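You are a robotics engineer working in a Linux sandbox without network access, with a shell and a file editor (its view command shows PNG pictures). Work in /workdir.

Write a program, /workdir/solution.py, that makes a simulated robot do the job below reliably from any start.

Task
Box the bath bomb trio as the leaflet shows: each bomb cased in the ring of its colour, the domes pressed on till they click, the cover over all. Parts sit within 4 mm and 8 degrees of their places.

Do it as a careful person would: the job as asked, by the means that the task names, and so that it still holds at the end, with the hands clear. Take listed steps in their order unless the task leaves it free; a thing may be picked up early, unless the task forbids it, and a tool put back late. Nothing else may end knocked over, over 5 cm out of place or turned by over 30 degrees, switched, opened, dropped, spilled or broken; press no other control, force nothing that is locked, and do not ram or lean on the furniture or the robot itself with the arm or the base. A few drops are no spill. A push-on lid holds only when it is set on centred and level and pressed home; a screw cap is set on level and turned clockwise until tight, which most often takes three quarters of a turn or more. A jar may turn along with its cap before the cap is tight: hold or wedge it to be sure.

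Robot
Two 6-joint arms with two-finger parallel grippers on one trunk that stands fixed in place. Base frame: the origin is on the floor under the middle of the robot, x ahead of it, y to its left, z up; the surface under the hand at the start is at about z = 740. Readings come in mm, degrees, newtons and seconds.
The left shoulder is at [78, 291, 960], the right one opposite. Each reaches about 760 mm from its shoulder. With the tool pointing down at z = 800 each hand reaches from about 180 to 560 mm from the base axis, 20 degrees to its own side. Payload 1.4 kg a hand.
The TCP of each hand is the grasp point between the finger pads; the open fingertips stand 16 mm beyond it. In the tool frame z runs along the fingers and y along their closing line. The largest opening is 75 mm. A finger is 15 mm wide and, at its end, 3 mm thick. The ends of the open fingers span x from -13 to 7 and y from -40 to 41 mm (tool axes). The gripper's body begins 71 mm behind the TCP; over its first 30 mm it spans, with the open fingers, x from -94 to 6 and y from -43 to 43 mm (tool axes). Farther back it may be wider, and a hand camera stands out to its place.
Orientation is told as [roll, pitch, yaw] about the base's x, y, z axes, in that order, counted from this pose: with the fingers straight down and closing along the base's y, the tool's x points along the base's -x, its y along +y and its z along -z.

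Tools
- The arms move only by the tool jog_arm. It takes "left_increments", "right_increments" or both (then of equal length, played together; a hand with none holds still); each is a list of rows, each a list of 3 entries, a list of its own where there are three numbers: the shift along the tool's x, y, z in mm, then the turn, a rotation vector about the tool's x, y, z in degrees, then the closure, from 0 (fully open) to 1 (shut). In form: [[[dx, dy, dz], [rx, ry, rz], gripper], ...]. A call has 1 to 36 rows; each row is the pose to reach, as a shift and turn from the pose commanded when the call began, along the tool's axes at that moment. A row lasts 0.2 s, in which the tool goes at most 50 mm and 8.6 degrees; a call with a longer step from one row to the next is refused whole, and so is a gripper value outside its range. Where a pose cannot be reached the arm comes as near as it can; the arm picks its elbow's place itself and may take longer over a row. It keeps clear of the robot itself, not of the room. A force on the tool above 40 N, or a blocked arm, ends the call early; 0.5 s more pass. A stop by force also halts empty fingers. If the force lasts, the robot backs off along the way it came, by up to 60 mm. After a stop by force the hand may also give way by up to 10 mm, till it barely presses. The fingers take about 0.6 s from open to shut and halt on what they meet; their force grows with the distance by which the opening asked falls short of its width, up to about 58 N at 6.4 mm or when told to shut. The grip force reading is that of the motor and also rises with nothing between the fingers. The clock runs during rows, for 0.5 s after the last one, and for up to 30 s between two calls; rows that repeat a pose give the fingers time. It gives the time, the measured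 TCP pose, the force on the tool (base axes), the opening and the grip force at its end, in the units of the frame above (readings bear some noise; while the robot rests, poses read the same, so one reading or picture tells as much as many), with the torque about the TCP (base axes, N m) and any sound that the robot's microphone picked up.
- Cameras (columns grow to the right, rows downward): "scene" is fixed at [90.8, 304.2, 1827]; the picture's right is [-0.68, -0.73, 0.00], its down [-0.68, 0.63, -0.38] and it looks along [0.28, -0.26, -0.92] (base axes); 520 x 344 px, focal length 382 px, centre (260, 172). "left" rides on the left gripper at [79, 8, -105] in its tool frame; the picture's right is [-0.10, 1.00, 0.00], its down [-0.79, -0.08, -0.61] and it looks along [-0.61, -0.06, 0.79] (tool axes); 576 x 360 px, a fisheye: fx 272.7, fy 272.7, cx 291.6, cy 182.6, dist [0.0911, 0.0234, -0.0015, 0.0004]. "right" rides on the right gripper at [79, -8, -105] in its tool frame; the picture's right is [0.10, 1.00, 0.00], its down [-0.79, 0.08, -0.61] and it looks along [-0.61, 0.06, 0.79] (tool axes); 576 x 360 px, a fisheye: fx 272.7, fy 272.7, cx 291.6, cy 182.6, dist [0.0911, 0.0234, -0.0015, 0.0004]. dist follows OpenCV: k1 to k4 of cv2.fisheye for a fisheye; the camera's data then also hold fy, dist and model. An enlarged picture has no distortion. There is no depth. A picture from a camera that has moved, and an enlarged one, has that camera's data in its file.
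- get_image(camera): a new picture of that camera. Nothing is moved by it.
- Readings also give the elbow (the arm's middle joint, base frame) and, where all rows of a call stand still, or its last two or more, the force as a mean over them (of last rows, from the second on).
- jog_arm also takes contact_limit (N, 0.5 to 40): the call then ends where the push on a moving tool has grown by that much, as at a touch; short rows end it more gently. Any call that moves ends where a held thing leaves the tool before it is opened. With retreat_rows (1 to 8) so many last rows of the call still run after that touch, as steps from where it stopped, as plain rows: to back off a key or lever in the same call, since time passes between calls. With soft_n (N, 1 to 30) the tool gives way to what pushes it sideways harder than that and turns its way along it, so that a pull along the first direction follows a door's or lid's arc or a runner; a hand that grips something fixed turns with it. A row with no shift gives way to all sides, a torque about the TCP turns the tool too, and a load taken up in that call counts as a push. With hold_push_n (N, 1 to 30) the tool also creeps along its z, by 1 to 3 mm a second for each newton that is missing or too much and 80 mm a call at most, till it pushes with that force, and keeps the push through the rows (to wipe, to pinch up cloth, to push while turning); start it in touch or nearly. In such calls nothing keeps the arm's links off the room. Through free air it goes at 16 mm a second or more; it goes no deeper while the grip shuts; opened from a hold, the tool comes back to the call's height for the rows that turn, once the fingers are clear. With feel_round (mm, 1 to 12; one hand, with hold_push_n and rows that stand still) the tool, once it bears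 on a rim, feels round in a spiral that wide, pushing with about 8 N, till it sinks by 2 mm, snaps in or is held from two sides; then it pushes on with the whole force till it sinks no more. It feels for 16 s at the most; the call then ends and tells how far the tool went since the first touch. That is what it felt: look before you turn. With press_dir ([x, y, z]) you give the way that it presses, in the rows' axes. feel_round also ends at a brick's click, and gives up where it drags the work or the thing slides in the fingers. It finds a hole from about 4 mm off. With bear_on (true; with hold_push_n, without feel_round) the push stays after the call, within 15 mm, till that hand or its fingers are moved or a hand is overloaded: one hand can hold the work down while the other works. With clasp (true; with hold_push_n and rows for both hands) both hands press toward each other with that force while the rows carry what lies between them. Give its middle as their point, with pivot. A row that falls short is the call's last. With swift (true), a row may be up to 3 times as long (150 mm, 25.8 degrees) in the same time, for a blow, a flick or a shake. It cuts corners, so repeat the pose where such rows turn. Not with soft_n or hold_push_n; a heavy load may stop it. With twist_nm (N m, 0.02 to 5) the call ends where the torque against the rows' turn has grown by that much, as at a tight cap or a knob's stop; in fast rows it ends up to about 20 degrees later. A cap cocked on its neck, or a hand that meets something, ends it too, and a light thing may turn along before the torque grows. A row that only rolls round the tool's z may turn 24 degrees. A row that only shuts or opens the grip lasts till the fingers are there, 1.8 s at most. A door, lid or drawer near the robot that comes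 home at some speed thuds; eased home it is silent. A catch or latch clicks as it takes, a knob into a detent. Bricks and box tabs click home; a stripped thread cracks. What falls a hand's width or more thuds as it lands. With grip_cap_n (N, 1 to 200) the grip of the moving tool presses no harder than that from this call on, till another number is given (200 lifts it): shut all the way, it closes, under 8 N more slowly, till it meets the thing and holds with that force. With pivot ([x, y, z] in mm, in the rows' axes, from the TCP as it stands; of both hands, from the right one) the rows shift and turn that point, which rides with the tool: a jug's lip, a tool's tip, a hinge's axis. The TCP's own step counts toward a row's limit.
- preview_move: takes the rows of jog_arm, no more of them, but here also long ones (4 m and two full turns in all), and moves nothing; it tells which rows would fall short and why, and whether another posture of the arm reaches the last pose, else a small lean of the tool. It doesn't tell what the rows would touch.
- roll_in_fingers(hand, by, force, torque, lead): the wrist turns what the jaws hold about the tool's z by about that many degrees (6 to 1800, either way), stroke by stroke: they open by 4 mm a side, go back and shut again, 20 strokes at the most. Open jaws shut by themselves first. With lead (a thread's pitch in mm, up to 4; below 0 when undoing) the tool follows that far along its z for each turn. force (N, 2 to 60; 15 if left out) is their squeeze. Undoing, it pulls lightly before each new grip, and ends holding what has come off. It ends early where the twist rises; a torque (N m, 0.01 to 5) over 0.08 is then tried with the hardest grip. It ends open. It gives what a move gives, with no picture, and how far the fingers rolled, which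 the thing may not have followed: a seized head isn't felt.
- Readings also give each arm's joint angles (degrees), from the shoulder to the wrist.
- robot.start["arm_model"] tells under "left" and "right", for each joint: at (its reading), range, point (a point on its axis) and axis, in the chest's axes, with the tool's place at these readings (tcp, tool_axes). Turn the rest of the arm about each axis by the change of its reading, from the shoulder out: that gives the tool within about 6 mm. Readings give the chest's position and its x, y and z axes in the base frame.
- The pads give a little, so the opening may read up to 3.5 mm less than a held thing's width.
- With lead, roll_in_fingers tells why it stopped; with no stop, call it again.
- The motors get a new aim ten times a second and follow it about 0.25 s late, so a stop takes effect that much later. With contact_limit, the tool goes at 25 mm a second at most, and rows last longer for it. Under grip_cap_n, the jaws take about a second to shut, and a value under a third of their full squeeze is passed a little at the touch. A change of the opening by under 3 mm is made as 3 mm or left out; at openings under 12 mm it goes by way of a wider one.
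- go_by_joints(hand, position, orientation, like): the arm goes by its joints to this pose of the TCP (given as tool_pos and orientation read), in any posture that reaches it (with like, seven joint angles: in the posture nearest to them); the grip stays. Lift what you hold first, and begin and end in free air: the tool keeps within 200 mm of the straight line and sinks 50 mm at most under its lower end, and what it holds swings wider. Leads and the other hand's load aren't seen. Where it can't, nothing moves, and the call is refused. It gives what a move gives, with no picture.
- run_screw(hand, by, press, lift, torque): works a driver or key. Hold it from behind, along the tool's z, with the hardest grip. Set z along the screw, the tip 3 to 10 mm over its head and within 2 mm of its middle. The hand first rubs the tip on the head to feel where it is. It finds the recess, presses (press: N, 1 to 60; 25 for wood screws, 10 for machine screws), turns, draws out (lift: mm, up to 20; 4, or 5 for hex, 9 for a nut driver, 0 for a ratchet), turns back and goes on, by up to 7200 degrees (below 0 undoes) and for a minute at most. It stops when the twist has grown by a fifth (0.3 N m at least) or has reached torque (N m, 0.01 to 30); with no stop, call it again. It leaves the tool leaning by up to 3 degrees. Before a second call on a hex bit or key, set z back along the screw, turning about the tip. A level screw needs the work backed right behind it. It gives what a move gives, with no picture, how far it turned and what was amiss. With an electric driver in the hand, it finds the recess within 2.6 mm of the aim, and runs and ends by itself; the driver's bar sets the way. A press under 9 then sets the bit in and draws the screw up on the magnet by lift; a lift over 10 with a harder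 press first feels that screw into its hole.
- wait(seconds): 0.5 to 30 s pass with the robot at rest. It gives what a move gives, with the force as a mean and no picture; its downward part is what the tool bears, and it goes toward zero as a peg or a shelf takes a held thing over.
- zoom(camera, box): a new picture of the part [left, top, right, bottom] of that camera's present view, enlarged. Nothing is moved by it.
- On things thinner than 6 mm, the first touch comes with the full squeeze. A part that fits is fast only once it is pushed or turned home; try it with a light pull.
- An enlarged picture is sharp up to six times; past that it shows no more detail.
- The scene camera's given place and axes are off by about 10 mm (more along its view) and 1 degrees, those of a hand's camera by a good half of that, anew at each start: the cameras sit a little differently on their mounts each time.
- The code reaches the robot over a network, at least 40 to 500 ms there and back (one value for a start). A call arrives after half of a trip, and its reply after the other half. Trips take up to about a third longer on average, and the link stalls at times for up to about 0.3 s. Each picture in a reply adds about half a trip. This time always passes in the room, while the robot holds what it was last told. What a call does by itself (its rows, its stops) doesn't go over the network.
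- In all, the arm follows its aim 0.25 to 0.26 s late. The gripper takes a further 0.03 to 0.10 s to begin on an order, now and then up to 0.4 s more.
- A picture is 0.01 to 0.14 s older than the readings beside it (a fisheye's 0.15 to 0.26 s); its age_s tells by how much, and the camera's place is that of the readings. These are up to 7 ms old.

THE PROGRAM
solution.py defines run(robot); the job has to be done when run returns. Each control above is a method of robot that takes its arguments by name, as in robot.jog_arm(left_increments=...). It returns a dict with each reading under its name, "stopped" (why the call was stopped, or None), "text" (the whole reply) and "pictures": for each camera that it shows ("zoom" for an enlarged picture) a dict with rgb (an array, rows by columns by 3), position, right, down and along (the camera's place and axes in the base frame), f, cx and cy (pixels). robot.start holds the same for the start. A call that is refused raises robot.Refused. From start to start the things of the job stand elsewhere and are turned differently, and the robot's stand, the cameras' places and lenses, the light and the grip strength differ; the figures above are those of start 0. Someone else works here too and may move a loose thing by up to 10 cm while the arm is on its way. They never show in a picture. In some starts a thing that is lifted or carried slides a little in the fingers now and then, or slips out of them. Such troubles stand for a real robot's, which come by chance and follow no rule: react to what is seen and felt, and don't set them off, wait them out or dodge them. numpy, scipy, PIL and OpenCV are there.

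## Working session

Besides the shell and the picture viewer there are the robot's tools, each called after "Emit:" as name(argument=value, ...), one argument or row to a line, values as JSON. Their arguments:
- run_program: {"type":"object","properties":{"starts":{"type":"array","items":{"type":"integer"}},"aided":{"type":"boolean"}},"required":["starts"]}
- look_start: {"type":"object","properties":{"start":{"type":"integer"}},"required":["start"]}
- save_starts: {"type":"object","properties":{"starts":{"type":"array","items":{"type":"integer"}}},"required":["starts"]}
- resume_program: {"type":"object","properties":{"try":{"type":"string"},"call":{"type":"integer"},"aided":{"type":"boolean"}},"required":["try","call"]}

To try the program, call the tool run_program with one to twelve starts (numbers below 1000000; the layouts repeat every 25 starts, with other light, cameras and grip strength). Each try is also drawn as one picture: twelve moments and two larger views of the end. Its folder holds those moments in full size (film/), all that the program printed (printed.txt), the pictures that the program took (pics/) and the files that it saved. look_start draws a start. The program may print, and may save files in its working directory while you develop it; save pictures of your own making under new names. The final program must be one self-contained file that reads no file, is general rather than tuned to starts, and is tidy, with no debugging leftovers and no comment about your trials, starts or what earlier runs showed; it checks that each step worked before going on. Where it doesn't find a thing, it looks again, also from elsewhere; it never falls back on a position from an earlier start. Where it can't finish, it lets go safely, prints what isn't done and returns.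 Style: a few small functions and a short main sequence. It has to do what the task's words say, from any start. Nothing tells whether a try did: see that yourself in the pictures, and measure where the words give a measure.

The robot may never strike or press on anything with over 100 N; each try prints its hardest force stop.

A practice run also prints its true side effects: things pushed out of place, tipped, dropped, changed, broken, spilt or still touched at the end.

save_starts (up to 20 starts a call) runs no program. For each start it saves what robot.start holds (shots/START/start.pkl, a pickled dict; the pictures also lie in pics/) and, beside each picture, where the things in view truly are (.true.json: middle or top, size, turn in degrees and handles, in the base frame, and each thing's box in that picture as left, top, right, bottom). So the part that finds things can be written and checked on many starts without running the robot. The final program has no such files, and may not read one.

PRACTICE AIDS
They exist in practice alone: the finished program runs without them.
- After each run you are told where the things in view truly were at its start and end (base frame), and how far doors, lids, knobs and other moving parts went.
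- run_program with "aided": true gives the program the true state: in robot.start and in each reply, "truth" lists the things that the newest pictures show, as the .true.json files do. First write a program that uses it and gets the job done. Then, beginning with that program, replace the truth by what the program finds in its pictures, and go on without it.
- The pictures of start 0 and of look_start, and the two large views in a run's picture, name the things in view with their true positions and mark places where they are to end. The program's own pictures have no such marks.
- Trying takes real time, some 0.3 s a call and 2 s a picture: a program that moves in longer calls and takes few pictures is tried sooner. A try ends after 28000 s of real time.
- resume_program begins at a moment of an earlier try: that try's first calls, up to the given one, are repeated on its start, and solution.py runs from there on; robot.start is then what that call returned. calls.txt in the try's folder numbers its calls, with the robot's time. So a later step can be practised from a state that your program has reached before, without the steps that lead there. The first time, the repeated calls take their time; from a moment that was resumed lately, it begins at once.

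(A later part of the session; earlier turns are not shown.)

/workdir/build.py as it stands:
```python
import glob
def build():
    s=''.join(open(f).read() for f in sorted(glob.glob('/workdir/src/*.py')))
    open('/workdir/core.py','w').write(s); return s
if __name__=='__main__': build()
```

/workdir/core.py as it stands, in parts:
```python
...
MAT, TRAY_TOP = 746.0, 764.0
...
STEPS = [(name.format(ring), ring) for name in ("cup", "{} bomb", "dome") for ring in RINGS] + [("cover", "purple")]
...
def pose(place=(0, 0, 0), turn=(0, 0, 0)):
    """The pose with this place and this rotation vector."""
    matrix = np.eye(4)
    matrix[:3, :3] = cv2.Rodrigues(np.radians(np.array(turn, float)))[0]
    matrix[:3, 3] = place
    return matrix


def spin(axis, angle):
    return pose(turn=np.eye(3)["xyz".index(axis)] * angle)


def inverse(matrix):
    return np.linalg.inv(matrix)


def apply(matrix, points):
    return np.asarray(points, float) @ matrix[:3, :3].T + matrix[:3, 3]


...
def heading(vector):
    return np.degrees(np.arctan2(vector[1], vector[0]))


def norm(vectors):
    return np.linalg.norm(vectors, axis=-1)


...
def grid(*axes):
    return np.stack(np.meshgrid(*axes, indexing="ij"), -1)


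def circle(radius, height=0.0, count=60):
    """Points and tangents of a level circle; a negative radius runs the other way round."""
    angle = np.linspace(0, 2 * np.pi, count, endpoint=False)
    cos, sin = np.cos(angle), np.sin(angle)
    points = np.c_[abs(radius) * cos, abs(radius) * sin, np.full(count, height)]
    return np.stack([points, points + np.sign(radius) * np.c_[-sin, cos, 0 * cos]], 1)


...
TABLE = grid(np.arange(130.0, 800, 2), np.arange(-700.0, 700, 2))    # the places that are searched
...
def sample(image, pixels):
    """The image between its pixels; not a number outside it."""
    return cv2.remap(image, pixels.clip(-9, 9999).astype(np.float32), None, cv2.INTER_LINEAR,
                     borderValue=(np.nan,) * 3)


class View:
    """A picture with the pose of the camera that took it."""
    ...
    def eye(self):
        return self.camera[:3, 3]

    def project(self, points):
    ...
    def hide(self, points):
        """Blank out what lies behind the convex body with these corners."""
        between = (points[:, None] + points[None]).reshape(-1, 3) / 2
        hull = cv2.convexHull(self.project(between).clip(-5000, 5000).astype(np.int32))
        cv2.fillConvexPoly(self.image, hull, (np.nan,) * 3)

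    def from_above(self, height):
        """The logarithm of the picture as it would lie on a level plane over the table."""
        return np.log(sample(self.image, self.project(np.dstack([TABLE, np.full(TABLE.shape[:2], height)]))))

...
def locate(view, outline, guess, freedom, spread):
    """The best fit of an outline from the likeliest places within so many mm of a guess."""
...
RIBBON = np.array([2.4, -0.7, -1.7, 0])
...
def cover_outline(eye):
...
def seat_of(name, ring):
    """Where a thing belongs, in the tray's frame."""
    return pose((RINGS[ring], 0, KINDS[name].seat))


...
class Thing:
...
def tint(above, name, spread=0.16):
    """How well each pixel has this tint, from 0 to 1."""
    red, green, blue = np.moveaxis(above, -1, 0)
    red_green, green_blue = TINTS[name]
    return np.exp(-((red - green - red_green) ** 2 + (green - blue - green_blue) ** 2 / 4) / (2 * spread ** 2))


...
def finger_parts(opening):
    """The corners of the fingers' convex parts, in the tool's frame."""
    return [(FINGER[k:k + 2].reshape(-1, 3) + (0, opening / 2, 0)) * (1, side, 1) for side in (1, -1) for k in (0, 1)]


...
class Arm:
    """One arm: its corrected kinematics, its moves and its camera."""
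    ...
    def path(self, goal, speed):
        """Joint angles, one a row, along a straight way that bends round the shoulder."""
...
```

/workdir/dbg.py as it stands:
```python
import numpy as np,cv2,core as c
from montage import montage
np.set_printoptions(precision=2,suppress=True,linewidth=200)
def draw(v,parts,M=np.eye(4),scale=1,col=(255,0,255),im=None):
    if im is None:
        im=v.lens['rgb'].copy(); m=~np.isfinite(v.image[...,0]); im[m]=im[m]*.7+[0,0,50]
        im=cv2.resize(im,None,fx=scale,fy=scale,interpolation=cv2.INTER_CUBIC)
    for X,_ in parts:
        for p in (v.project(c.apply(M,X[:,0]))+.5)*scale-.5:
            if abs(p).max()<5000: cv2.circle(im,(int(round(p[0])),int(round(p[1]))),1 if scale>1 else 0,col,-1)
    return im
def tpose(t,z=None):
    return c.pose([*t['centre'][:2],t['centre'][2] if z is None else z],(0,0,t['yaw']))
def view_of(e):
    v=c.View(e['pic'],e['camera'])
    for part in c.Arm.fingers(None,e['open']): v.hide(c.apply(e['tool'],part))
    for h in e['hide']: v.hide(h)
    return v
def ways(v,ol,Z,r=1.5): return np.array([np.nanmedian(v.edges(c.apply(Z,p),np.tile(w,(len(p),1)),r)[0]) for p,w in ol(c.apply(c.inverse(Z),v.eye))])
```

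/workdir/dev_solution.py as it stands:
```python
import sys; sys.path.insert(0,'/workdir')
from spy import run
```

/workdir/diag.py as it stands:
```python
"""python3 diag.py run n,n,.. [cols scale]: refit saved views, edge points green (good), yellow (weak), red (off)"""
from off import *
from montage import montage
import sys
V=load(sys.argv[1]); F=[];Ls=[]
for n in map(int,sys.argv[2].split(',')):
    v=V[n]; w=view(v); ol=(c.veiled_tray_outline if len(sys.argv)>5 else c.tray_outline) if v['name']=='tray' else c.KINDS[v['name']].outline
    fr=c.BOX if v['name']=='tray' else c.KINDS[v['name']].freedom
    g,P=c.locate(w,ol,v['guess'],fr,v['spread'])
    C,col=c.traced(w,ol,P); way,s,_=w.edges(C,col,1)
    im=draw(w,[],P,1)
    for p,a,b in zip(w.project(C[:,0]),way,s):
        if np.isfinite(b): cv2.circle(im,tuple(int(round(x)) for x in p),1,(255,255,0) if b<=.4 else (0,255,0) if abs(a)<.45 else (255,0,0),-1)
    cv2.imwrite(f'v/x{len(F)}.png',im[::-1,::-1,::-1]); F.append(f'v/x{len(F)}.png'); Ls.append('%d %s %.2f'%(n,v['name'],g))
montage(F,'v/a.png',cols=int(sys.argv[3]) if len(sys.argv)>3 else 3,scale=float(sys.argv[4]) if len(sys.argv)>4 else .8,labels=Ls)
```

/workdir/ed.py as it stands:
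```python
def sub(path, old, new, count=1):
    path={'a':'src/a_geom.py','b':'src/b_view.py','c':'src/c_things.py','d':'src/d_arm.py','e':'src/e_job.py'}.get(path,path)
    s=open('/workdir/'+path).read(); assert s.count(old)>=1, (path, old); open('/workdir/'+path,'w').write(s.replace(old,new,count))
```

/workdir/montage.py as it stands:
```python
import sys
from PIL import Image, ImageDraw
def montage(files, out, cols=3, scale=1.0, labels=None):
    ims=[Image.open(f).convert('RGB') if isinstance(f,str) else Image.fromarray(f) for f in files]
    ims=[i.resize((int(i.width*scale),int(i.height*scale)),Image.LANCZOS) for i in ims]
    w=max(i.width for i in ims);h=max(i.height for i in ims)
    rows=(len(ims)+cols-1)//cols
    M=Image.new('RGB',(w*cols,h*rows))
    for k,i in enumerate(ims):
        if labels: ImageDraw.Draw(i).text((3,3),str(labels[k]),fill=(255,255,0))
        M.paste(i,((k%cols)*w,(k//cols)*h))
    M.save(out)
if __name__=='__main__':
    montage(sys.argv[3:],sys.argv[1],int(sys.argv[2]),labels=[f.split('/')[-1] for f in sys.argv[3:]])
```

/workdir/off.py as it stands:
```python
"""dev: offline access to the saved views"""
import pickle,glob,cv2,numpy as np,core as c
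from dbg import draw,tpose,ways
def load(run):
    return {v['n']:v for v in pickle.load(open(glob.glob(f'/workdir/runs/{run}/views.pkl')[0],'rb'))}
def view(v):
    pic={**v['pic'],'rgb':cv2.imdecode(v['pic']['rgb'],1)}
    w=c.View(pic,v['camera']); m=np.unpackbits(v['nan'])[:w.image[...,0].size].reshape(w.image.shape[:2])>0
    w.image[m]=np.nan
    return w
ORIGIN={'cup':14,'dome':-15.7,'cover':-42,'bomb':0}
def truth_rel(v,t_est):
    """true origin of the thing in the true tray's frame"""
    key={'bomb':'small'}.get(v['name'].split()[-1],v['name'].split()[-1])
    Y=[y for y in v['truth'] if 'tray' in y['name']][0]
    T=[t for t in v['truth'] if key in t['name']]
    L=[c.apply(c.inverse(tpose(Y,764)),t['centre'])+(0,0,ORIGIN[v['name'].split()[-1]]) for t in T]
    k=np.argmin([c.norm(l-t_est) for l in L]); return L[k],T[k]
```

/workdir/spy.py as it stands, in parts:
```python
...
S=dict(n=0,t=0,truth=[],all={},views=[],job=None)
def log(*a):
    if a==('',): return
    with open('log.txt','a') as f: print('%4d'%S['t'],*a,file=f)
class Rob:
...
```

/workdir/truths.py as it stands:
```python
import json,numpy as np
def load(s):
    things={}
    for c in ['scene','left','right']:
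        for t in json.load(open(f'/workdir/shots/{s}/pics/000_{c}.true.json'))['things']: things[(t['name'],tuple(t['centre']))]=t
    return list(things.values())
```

View /workdir/v/a.png

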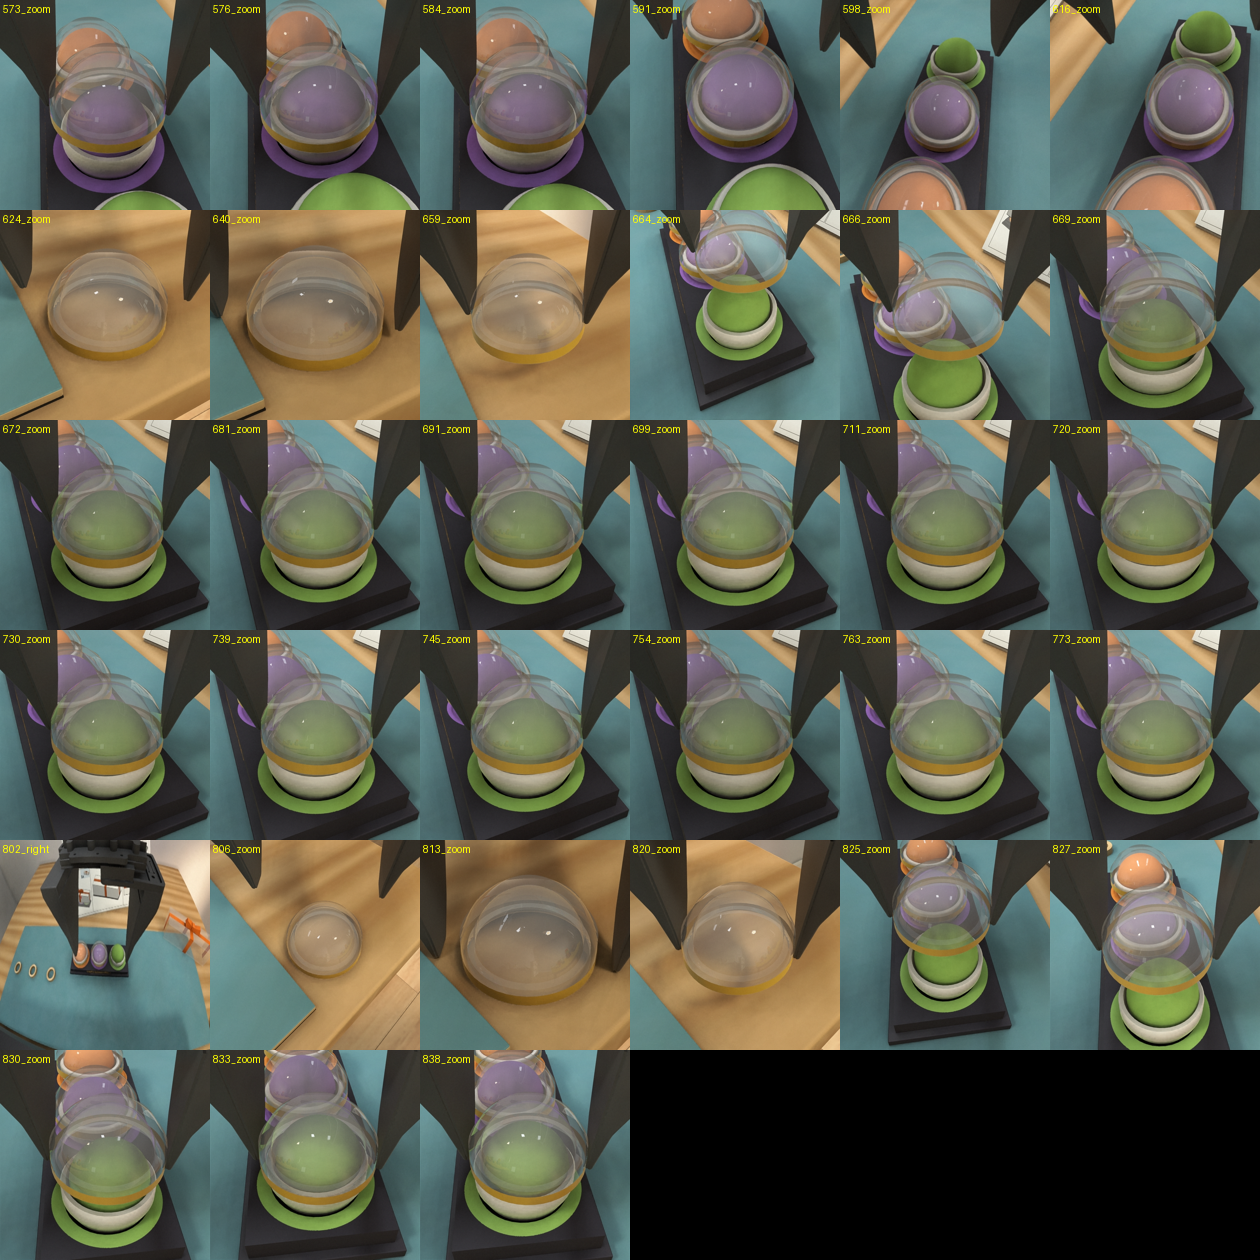

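```bash
cd /workdir && cat > t62.py <<'E'
import pickle, glob, numpy as np, core as c, cv2, sys, json
class R: pass
r=R(); r.start=pickle.load(open(sorted(glob.glob('shots/*/start.pkl'))[0],'rb'))
G=c.grid(np.arange(100.,900,4),np.arange(-800.,800,4))
from truths import load
out=[]
for k in (1.3,1.9):
  cnt=np.zeros(G.shape[:2])
  for name in c.SIDE:
    arm=c.Arm(r,name)
    for x,y,z,lean in c.LOOKOUTS:
        tool=c.pose((x,y*arm.side,z))@c.spin('y',180-lean)
        v=c.View(arm.lens,tool@arm.mount)
        v.image[:]=100
        for part in c.finger_parts(75): v.hide(c.apply(tool,part))
        v.hide(c.apply(tool,c.grid((-94,6),(-43,43),(-101,-71)).reshape(-1,3)))
        ok=np.isfinite(c.sample(v.image,v.project(np.dstack([G,np.full(G.shape[:2],760.)])))[...,0])
        frac=cv2.blur(ok.astype(np.float32),(15,15))
        cnt+=(frac>0.9)&(c.norm(G-v.eye[:2])<k*(v.eye[2]-c.MAT))
  im=np.zeros(G.shape[:2]+(3,),np.uint8); im[cnt==0]=(60,60,200); im[cnt==1]=(0,200,230); im[cnt>=2]=(80,170,80)
  rr=np.minimum(c.norm(G-(60,300)),c.norm(G-(60,-300)))
  im[abs(rr-700)<2]=255; im[abs(rr-755)<2]=0
  for s in range(25):
    try: T=load([int(d.split('/')[1]) for d in glob.glob('shots/*') if int(d.split('/')[1])%25==s][0])
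    except Exception as e: print(e); continue
    for t in T:
        p=(int((t['centre'][1]+800)/4),int((t['centre'][0]-100)/4))
        if any(q in t['name'] for q in ('cup','small','dome','cover')): cv2.circle(im,p,1,(0,0,0),-1)
        if 'leaflet' in t['name']: cv2.circle(im,p,3,(255,0,255),-1)
  out.append(cv2.resize(im[::-1,::-1],None,fx=2.5,fy=2.5,interpolation=0))
cv2.imwrite('v/a.png',np.vstack(out))
E
python3 t62.py
```

```text
(no output)
```

View /workdir/v/a.png

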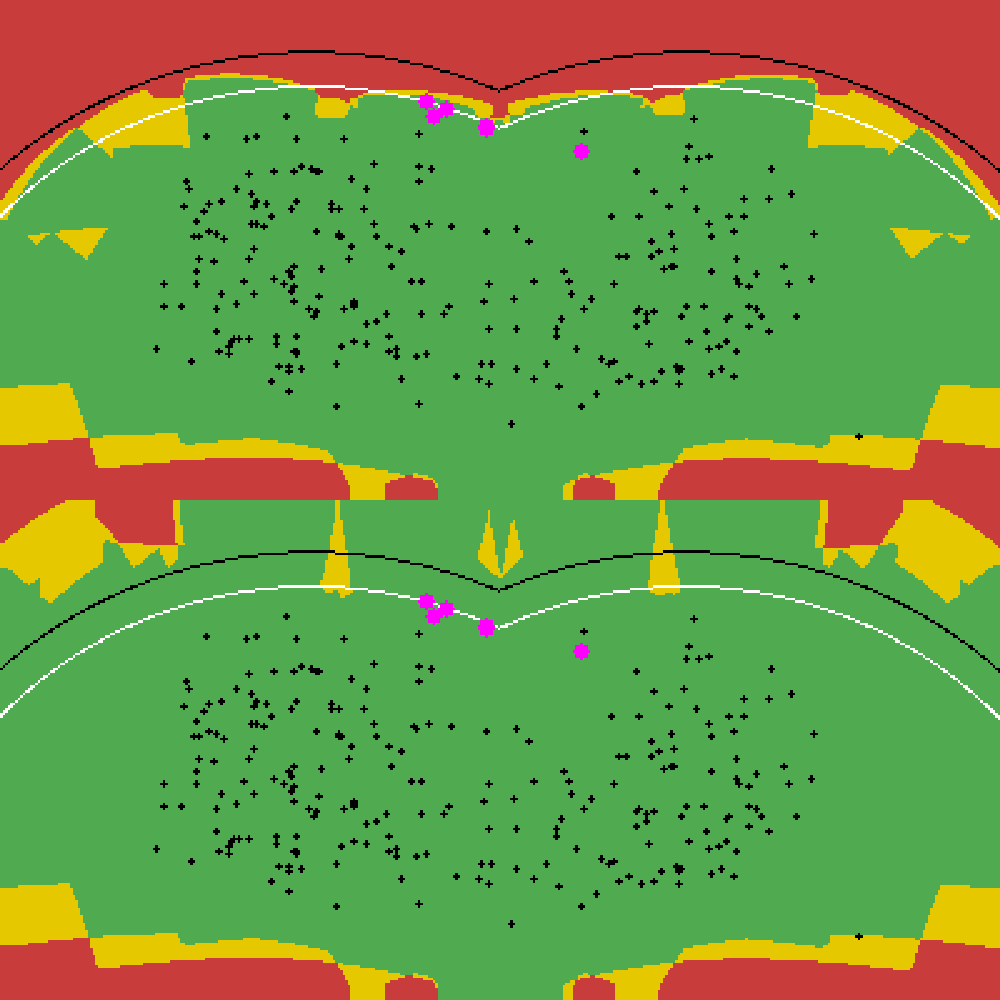

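```bash
cd /workdir && cp core.py old/core_run038.py && cp -r src old/src_run038 && python3 - <<'E'
from ed import sub
sub('b','np.arange(130.0, 800, 2)','np.arange(130.0, 870, 2)')
sub('e','''        radius = 1.3 * (view.eye[2] - MAT)
        self.mat = np.fmax(self.mat, tint(view.from_above(MAT), "mat") * (norm(TABLE - view.eye[:2]) < radius))
''','''        radius = (1.7 if lost else 1.3) * (view.eye[2] - MAT)
        self.mat = np.fmax(self.mat, tint(view.from_above(MAT), "mat") * (norm(TABLE - view.eye[:2]) < radius))
''')
sub('e','range(-20, 60, 5)','range(-20, 80, 5)')
sub('e','''"""Note the things that the hand's camera shows and that aren't known yet. Lost ones may be on the tray."""''','''"""Note the unknown things that the hand's camera shows. Lost ones may be far off, or on the tray."""''')
E
python3 build.py && diff core.py old/core_run038.py; cp dev_solution.py solution.py
```

```text
134c134
< TABLE = grid(np.arange(130.0, 870, 2), np.arange(-700.0, 700, 2))    # the places that are searched
---
> TABLE = grid(np.arange(130.0, 800, 2), np.arange(-700.0, 700, 2))    # the places that are searched
958c958
<         """Note the unknown things that the hand's camera shows. Lost ones may be far off, or on the tray."""
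---
>         """Note the things that the hand's camera shows and that aren't known yet. Lost ones may be on the tray."""
960c960
<         radius = (1.7 if lost else 1.3) * (view.eye[2] - MAT)
---
>         radius = 1.3 * (view.eye[2] - MAT)
1072c1072
<         for arm, turn, lean in product(self.arms, kind.widths, range(-20, 80, 5)):
---
>         for arm, turn, lean in product(self.arms, kind.widths, range(-20, 60, 5)):
```

Emit:
run_program(
  starts=[224],
  aided=true,
)

```text
start 224: the program ran to its end; ended at 1310 s after 707 calls; force stops 0; side effects: none; picture: runs/039_start224/film.png
truly, at the start (base frame, mm): gift tray middle [502.0, 20.0, 755.0], turned -3.0 degrees; case cup middle [608.0, 130.0, 760.0], turned -66.0 degrees; small bath bomb middle [449.0, 411.0, 768.0], turned 16.0 degrees; case cup middle [627.0, 292.0, 760.0], turned -85.0 degrees; small bath bomb middle [464.0, 336.0, 768.0], turned 29.0 degrees; case cup middle [683.0, 389.0, 760.0], turned -120.0 degrees; small bath bomb middle [533.0, 134.0, 768.0], turned -172.0 degrees; ribboned cover middle [710.0, -311.0, 788.0], turned 102.0 degrees; case dome middle [688.0, -134.0, 762.0], turned -81.0 degrees; case dome middle [489.0, -242.0, 762.0], turned 170.0 degrees; case dome middle [528.0, -375.0, 762.0], turned 157.0 degrees
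truly, at the end (base frame, mm): gift tray middle [501.0, 20.0, 755.0], turned -3.0 degrees; case cup middle [432.0, 24.0, 766.0], turned -87.0 degrees; small bath bomb middle [432.0, 23.0, 778.0], turned -36.0 degrees; case cup middle [501.0, 20.0, 766.0], turned -80.0 degrees; small bath bomb middle [501.0, 21.0, 778.0], turned -10.0 degrees; case cup middle [569.0, 17.0, 766.0], turned -144.0 degrees; small bath bomb middle [569.0, 17.0, 778.0], turned 178.0 degrees; ribboned cover middle [502.0, 21.0, 794.0], turned 177.0 degrees; case dome middle [501.0, 20.0, 790.0], turned -58.0 degrees; case dome middle [432.0, 24.0, 790.0], turned -172.0 degrees; case dome middle [569.0, 17.0, 790.0], turned -179.0 degrees
cup, purple ring: the cup isn't seen where it should be
```

```bash
cd /workdir && cat > solution.py <<'E'
import sys; sys.path.insert(0,'/workdir')
import spy, pickle, traceback
from spy import c
def run(robot):
    rob=spy.Rob(robot)
    rob.start={**robot.start,'pictures':{n:robot.get_image(camera=n)['pictures'][n] for n in c.SIDE}}
    J=c.Job
    class K(J):
        def __init__(s,r):
            J.__init__(s,r); s.tray=c.pose((501,20,c.TRAY_TOP),(0,0,-3))
            for step in c.STEPS[:-1]: s.boxed[step]=c.Thing(step[0],c.seat_of(*step))
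    c.Job=K; c.TRIES=3
    try: c.run(rob)
    except BaseException: spy.log(traceback.format_exc()); raise
    finally: pickle.dump(spy.S['views'],open('views.pkl','wb'))
E
cp solution.py resume_cover.py
```

```text
(no output)
```

Emit:
resume_program(
  try="038_start224",
  call=680,
  aided=true,
)

```text
start 224: the program ran to its end; ended at 2589 s after 755 calls; force stops 0; side effects: none; picture: runs/040_start224/film.png
truly, at the start (base frame, mm): gift tray middle [502.0, 20.0, 755.0], turned -3.0 degrees; case cup middle [608.0, 130.0, 760.0], turned -66.0 degrees; small bath bomb middle [449.0, 411.0, 768.0], turned 16.0 degrees; case cup middle [627.0, 292.0, 760.0], turned -85.0 degrees; small bath bomb middle [464.0, 336.0, 768.0], turned 29.0 degrees; case cup middle [683.0, 389.0, 760.0], turned -120.0 degrees; small bath bomb middle [533.0, 134.0, 768.0], turned -172.0 degrees; ribboned cover middle [710.0, -311.0, 788.0], turned 102.0 degrees; case dome middle [688.0, -134.0, 762.0], turned -81.0 degrees; case dome middle [489.0, -242.0, 762.0], turned 170.0 degrees; case dome middle [528.0, -375.0, 762.0], turned 157.0 degrees
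truly, at the end (base frame, mm): gift tray middle [501.0, 20.0, 755.0], turned -3.0 degrees; case cup middle [432.0, 23.0, 766.0], turned -85.0 degrees; small bath bomb middle [432.0, 23.0, 778.0], turned -36.0 degrees; case cup middle [500.0, 20.0, 766.0], turned -118.0 degrees; small bath bomb middle [500.0, 21.0, 778.0], turned -9.0 degrees; case cup middle [569.0, 16.0, 766.0], turned -159.0 degrees; small bath bomb middle [569.0, 16.0, 778.0], turned 180.0 degrees; ribboned cover middle [788.0, -299.0, 782.0], turned 85.0 degrees; case dome middle [500.0, 20.0, 790.0], turned -60.0 degrees; case dome middle [432.0, 23.0, 790.0], turned -172.0 degrees; case dome middle [569.0, 16.0, 790.0], turned -177.0 degrees
cover, purple ring: the cover isn't seen where it should be
cover, purple ring: no cover is found
cover, purple ring: no cover is found
Not done: cover (purple ring)
```

```bash
cd /workdir && grep -n "cover\|PLAN\|TROUBLE\|LOOSE\|CALIB" runs/040_start224/log.txt | cut -c1-170 | head -60
```

```text
10:1332  CALIB left [ 1.9 12.1  7.   0.9  0.2 -0.7  0.   0.8 -0.5 -1.  -1.4  1.2]
17:1397  CALIB right [ 7.2 -1.6  5.1  0.6 -1.7  0.3  0.   5.1 -3.   3.3  0.9 -0.2]
18:1397 BOX cover purple call 59 cpu 10 drag [[[0.0, 0.0], [0.0, 0.0], [0.0, 0.0]], [[0.0, 0.0], [0.0, 0.0], [0.0, 0.0]]]
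67:1579     60 iden_cover 0.04 (435.6 35.0 745.7|-0.2 1.9|-0.5) d(1.9 11.5 -6.3)  T(788, -299, 782) t0 y85
68:1579     61 iden_cover 0.07 (515.1 14.8 726.6|-0.8 1.3|-5.7) d(14.3 -4.5 -25.4)  T(788, -299, 782) t0 y85
69:1579     62 iden_cover 0.11 (567.4 -6.9 777.7|0.7 2.3|-4.5) d(-0.3 -23.4 25.7)  T(788, -299, 782) t0 y85
82:1594     75 iden_cover 0.02 (431.9 25.1 749.3|0.7 0.7|-4.5) d(-1.3 1.4 -2.7)  T(788, -299, 782) t0 y85
83:1594     76 iden_cover 0.09 (509.9 46.3 747.1|0.3 0.0|-2.6) d(7.5 26.7 -4.9)  T(788, -299, 782) t0 y85
84:1594     77 iden_cover 0.03 (568.9 38.1 729.0|0.7 -0.5|-4.7) d(-1.1 21.6 -23.0)  T(788, -299, 782) t0 y85
99:1610     92 iden_cover 0.07 (430.3 17.6 750.5|0.1 1.2|-3.3) d(-2.4 -6.1 -1.5)  T(788, -299, 782) t0 y85
100:1610     93 iden_cover 0.09 (506.9 18.9 751.6|-0.0 -0.6|-3.2) d(6.0 -0.8 -0.4)  T(788, -299, 782) t0 y85
101:1610     94 iden_cover 0.02 (569.5 19.1 766.0|0.1 -0.1|-2.3) d(0.5 2.7 14.0)  T(788, -299, 782) t0 y85
117:1627    110 iden_cover 0.05 (424.8 19.2 728.9|0.6 0.2|-4.2) d(-8.1 -4.8 -23.1)  T(788, -299, 782) t0 y85
118:1627    111 iden_cover 0.02 (503.6 42.9 747.1|-0.3 0.5|-2.9) d(1.4 23.0 -4.9)  T(788, -299, 782) t0 y85
119:1627    112 iden_cover 0.01 (561.2 5.0 745.4|1.1 -0.5|-2.9) d(-7.1 -11.8 -6.6)  T(788, -299, 782) t0 y85
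130:1646    123 iden_cover 0.05 (434.0 -10.9 749.3|-0.5 -0.6|-5.2) d(2.8 -34.4 -2.7)  T(788, -299, 782) t0 y85
131:1646    124 iden_cover 0.07 (506.4 16.8 750.2|1.9 -0.5|-1.1) d(5.5 -2.9 -1.8)  T(788, -299, 782) t0 y85
132:1646    125 iden_cover 0.03 (553.5 -15.2 745.6|-0.6 0.8|-2.4) d(-13.7 -32.4 -6.4)  T(788, -299, 782) t0 y85
142:1659    135 iden_cover 0.06 (446.7 23.1 721.5|2.4 1.7|2.2) d(13.6 0.2 -30.5)  T(788, -299, 782) t0 y85
143:1659    136 iden_cover 0.08 (517.0 11.2 746.2|-0.1 -0.1|-4.3) d(16.4 -8.0 -5.8)  T(788, -299, 782) t0 y85
144:1659    137 iden_cover 0.04 (571.7 14.3 755.2|-1.6 -0.3|-2.1) d(2.9 -2.0 3.2)  T(788, -299, 782) t0 y85
147:1659    140 iden_cover 0.16 (808.5 -305.1 752.1|4.7 0.1|2.7) d(26.3 -3.4 6.1)  T(788, -299, 782) t0 y85
148:1659    141 iden_cover 0.85 (787.0 -301.7 738.8|0.7 -0.6|85.0) d(1.8 -5.2 -7.2)  T(788, -299, 782) t0 y85
155:1659  LOOSE cov[ 787 -302]
156:1659  PLAN r r726 lean65 swing-6 c38.8 w71 -> r r510 lean65 swing-60 c39.6 w71 RELAY (570.0 -300.0 746.0|0.0 0.0|-150.0)
157:1685    148 meas_cover 0.85 (783.6 -301.7 729.9|-0.5 -0.2|-94.9) d(0.3 -3.3 -8.9)  T(788, -299, 782) t0 y85
158:1688    149 meas_cover 0.39 (784.9 -300.2 730.4|-0.7 -0.4|-93.5) d(-1.6 1.1 0.4)  T(788, -299, 782) t0 y85
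159:1688  TROUBLE the cover isn't seen where it should be
162:1719 BOX cover purple call 229 cpu 82 drag [[[0.0, 0.0], [0.0, 0.0], [0.0, 0.0]], [[0.0, 0.0], [0.0, 0.0], [0.0, 0.0]]]
217:1894    206 iden_cover 0.10 (432.4 25.8 719.0|0.1 1.6|-4.2) d(-0.8 2.2 -33.0)  T(788, -299, 782) t0 y85
218:1894    207 iden_cover 0.07 (527.1 19.7 730.5|-1.9 0.2|0.4) d(26.1 1.1 -21.5)  T(788, -299, 782) t0 y85
219:1894    208 iden_cover 0.03 (576.5 -2.2 731.1|-0.5 -0.1|-3.9) d(8.6 -18.3 -20.9)  T(788, -299, 782) t0 y85
221:1894    210 iden_cover 0.22 (791.2 -286.7 748.7|-1.4 -0.8|16.4) d(21.0 4.0 2.7)  T(788, -299, 782) t0 y85
222:1894    211 iden_cover 0.32 (817.2 -279.1 706.9|-0.1 -1.0|104.8) d(4.7 -48.0 -39.1)  T(788, -299, 782) t0 y85
223:1894    212 iden_cover 0.36 (805.7 -288.6 704.9|17.3 4.2|96.8) d(-6.3 10.8 -8.4)  T(788, -299, 782) t0 y85
224:1894    213 iden_cover 0.04 (818.2 -287.6 703.8|7.2 26.3|109.4) d(-6.4 -0.1 -6.6)  T(788, -299, 782) t0 y85
225:1894    214 iden_cover 0.04 (828.2 -283.2 714.8|-21.8 17.9|98.6) d(-8.9 -10.9 1.5)  T(788, -299, 782) t0 y85
226:1894    215 iden_cover 0.37 (832.7 -274.6 714.2|-24.4 -7.4|105.4) d(0.4 -17.6 -1.9)  T(788, -299, 782) t0 y85
227:1894    216 iden_cover 0.04 (815.5 -269.9 713.6|-5.3 -26.7|109.3) d(11.2 -1.8 1.4)  T(788, -299, 782) t0 y85
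228:1894    217 iden_cover 0.04 (811.0 -268.9 705.3|23.5 -18.3|105.9) d(9.2 2.2 -7.3)  T(788, -299, 782) t0 y85
231:1908    220 iden_cover 0.07 (468.2 23.8 736.7|-0.8 -1.0|-1.0) d(35.0 2.1 -15.3)  T(788, -299, 782) t0 y85
232:1908    221 iden_cover 0.10 (503.6 1.3 758.1|2.0 -0.2|-3.0) d(3.6 -18.5 6.1)  T(788, -299, 782) t0 y85
233:1908    222 iden_cover 0.04 (562.4 0.7 738.0|-0.7 -1.3|-3.2) d(-5.7 -16.1 -14.0)  T(788, -299, 782) t0 y85
244:1924    233 iden_cover 0.07 (446.0 22.5 720.0|2.2 3.4|2.2) d(12.9 -0.4 -32.0)  T(788, -299, 782) t0 y85
245:1924    234 iden_cover 0.08 (497.2 -2.5 730.0|-1.0 -0.2|-1.1) d(-2.6 -22.7 -22.0)  T(788, -299, 782) t0 y85
246:1924    235 iden_cover 0.04 (568.1 10.4 756.9|-1.0 -0.3|-1.0) d(-0.5 -6.0 4.9)  T(788, -299, 782) t0 y85
253:1938    242 iden_cover 0.05 (431.4 25.0 757.0|1.1 -2.4|-3.8) d(-1.7 1.4 5.0)  T(788, -299, 782) t0 y85
254:1938    243 iden_cover 0.11 (502.1 5.5 764.3|-0.5 0.4|-4.9) d(1.9 -14.5 12.3)  T(788, -299, 782) t0 y85
255:1938    244 iden_cover 0.07 (567.6 8.6 717.8|-0.5 0.0|-3.2) d(-0.9 -7.9 -34.2)  T(788, -299, 782) t0 y85
268:1952    257 iden_cover 0.05 (436.1 1.1 739.0|0.6 -1.8|-5.0) d(4.2 -22.3 -13.0)  T(788, -299, 782) t0 y85
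269:1952    258 iden_cover 0.09 (510.2 3.8 713.1|-0.8 1.1|-5.0) d(10.0 -15.7 -38.9)  T(788, -299, 782) t0 y85
270:1952    259 iden_cover 0.04 (556.7 -14.0 744.9|-1.1 1.4|-5.2) d(-10.6 -31.1 -7.1)  T(788, -299, 782) t0 y85
281:1975    270 iden_cover 0.05 (433.6 -10.2 748.4|-0.5 -0.7|-5.2) d(2.3 -33.7 -3.6)  T(788, -299, 782) t0 y85
282:1975    271 iden_cover 0.07 (516.2 27.5 740.0|0.3 4.3|-3.8) d(14.8 8.3 -12.0)  T(788, -299, 782) t0 y85
283:1975    272 iden_cover 0.04 (584.9 35.3 736.7|0.4 0.7|-0.7) d(15.0 19.6 -15.3)  T(788, -299, 782) t0 y85
290:1987    279 iden_cover 0.09 (430.4 -8.8 749.4|1.4 0.2|-2.8) d(-1.0 -32.5 -2.6)  T(788, -299, 782) t0 y85
291:1987    280 iden_cover 0.07 (506.6 29.7 744.0|2.0 -1.8|0.5) d(5.1 9.9 -8.0)  T(788, -299, 782) t0 y85
292:1987    281 iden_cover 0.09 (558.0 17.8 780.4|-1.4 0.9|-1.3) d(-10.9 0.8 28.4)  T(788, -299, 782) t0 y85
295:2003    284 iden_cover 0.10 (445.3 7.2 736.4|2.1 2.7|-0.2) d(13.0 -15.7 -15.6)  T(788, -299, 782) t0 y85
296:2003    285 iden_cover 0.06 (526.3 19.4 745.9|0.9 -1.7|-3.4) d(25.3 0.7 -6.1)  T(788, -299, 782) t0 y85
```

```bash
cd /workdir && awk '/iden_cover/ && $5 ~ /^\((7|8)/' runs/040_start224/log.txt | cut -c1-110 | awk '$4>0.2' ; python3 diag.py 040_start224 141,148,149,211 2 1.2
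```

```text
1659    141 iden_cover 0.85 (787.0 -301.7 738.8|0.7 -0.6|85.0) d(1.8 -5.2 -7.2)  T(788, -299, 782) t0 y85
1894    210 iden_cover 0.22 (791.2 -286.7 748.7|-1.4 -0.8|16.4) d(21.0 4.0 2.7)  T(788, -299, 782) t0 y85
1894    211 iden_cover 0.32 (817.2 -279.1 706.9|-0.1 -1.0|104.8) d(4.7 -48.0 -39.1)  T(788, -299, 782) t0 y85
1894    212 iden_cover 0.36 (805.7 -288.6 704.9|17.3 4.2|96.8) d(-6.3 10.8 -8.4)  T(788, -299, 782) t0 y85
1894    215 iden_cover 0.37 (832.7 -274.6 714.2|-24.4 -7.4|105.4) d(0.4 -17.6 -1.9)  T(788, -299, 782) t0 y85
```

View /workdir/v/a.png

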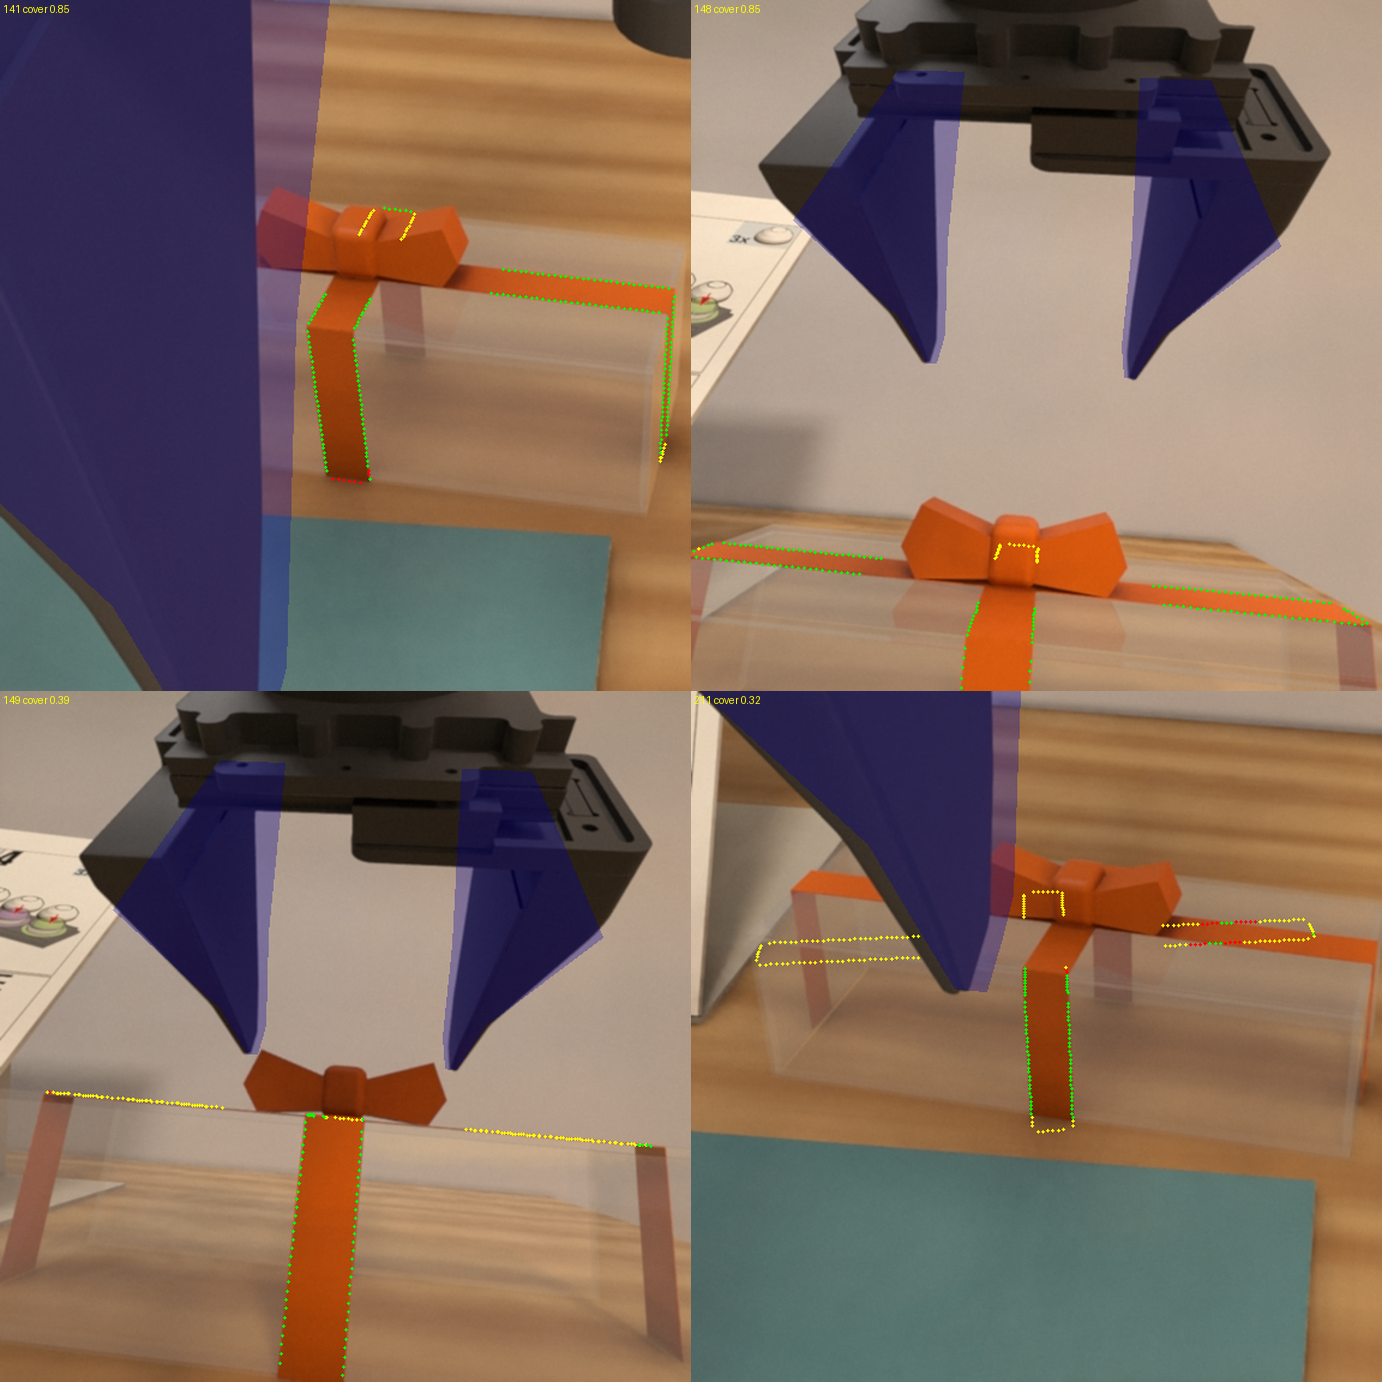

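```bash
cd /workdir && python3 - <<'E'
from ed import sub
sub('c','''def cover_outline(eye):
    edges = []
''','''def cover_outline(eye):
    """The ribbon's edges: on the walls that face the eye, and on the top where the eye is above that."""
    edges = []
''')
sub('c','''    return [(edge, RIBBON) for edge in edges]
''','''    return [(edge, RIBBON) for edge in edges if eye[2] > 72 or edge[:, 0, 2].min() < 61]
''')
E
python3 build.py && python3 - <<'E'
from off import *
V=load('040_start224')
for n in (141,148,149,211):
    v=V[n]; w=view(v); g,P=c.locate(w,c.cover_outline,v['guess'],c.BOX,v['spread']); print(n,round(g,2),P[:3,3].round(1),(P[:2,2]*57.3).round(1),round(c.heading(P[:,0]),1), c.apply(c.inverse(P),w.eye).round())
v=V[211]; w=view(v)
for t in (-30,-20,-15,-10,10,20):
    g,P=c.locate(w,c.cover_outline,v['guess']@c.spin('z',t),c.BOX,v['spread']); print(t,round(g,2),P[:3,3].round(1),round(c.heading(P[:,0]),1),round(c.heading(v['guess'][:,0])))
E
```

```text
141 0.85 [ 787.  -301.7  738.8] [ 0.7 -0.6] 85.0 [-165.  466.  353.]
148 0.85 [ 783.6 -301.7  729.9] [-0.5 -0.2] -94.9 [   7. -149.  113.]
149 1.0 [ 784.2 -301.1  729.9] [-0.1 -0.4] -95.0 [   9. -157.   60.]
211 0.32 [ 817.2 -279.1  706.9] [-0.1 -1. ] 104.8 [ -4. 454. 337.]
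-30 0.81 [ 787.6 -301.7  737.1] 85.2 105
-20 0.79 [ 787.4 -301.6  737.2] 85.3 105
-15 0.79 [ 787.4 -301.6  737.2] 85.3 105
-10 0.81 [ 787.3 -301.6  737.2] 85.4 105
10 0.32 [ 795.3 -273.   727.7] 122.2 105
20 0.27 [ 777.6 -273.5  740.5] 129.1 105
```

```bash
cd /workdir && python3 - <<'E'
from ed import sub
sub('c','''        yield [Thing("cover", pose((*TABLE[cell], MAT), (0, 0, yaw + turn))) for turn in (0, 90)]
''','''        yield [Thing("cover", pose((*TABLE[cell], MAT), (0, 0, yaw + turn))) for turn in (0, 90, -20, 20, 70, 110)]
''')
sub('c','''"""Crossed ribbons, each with its long way along either of them."""''','''"""Crossed ribbons, each with its long way about along either of them."""''')
E
python3 build.py && awk 'length>120' core.py; cp resume_cover.py solution.py
```

```text
(no output)
```

Emit:
resume_program(
  try="038_start224",
  call=680,
  aided=true,
)

```text
start 224: the program ran to its end; ended at 1826 s after 289 calls; force stops 0; side effects: none; picture: runs/041_start224/film.png
truly, at the start (base frame, mm): gift tray middle [502.0, 20.0, 755.0], turned -3.0 degrees; case cup middle [608.0, 130.0, 760.0], turned -66.0 degrees; small bath bomb middle [449.0, 411.0, 768.0], turned 16.0 degrees; case cup middle [627.0, 292.0, 760.0], turned -85.0 degrees; small bath bomb middle [464.0, 336.0, 768.0], turned 29.0 degrees; case cup middle [683.0, 389.0, 760.0], turned -120.0 degrees; small bath bomb middle [533.0, 134.0, 768.0], turned -172.0 degrees; ribboned cover middle [710.0, -311.0, 788.0], turned 102.0 degrees; case dome middle [688.0, -134.0, 762.0], turned -81.0 degrees; case dome middle [489.0, -242.0, 762.0], turned 170.0 degrees; case dome middle [528.0, -375.0, 762.0], turned 157.0 degrees
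truly, at the end (base frame, mm): gift tray middle [501.0, 20.0, 755.0], turned -3.0 degrees; case cup middle [432.0, 23.0, 766.0], turned -85.0 degrees; small bath bomb middle [432.0, 23.0, 778.0], turned -36.0 degrees; case cup middle [500.0, 20.0, 766.0], turned -118.0 degrees; small bath bomb middle [500.0, 21.0, 778.0], turned -9.0 degrees; case cup middle [569.0, 16.0, 766.0], turned -159.0 degrees; small bath bomb middle [569.0, 16.0, 778.0], turned 180.0 degrees; ribboned cover middle [501.0, 20.0, 794.0], turned -3.0 degrees; case dome middle [500.0, 20.0, 790.0], turned -60.0 degrees; case dome middle [432.0, 23.0, 790.0], turned -172.0 degrees; case dome middle [569.0, 16.0, 790.0], turned -177.0 degrees
```

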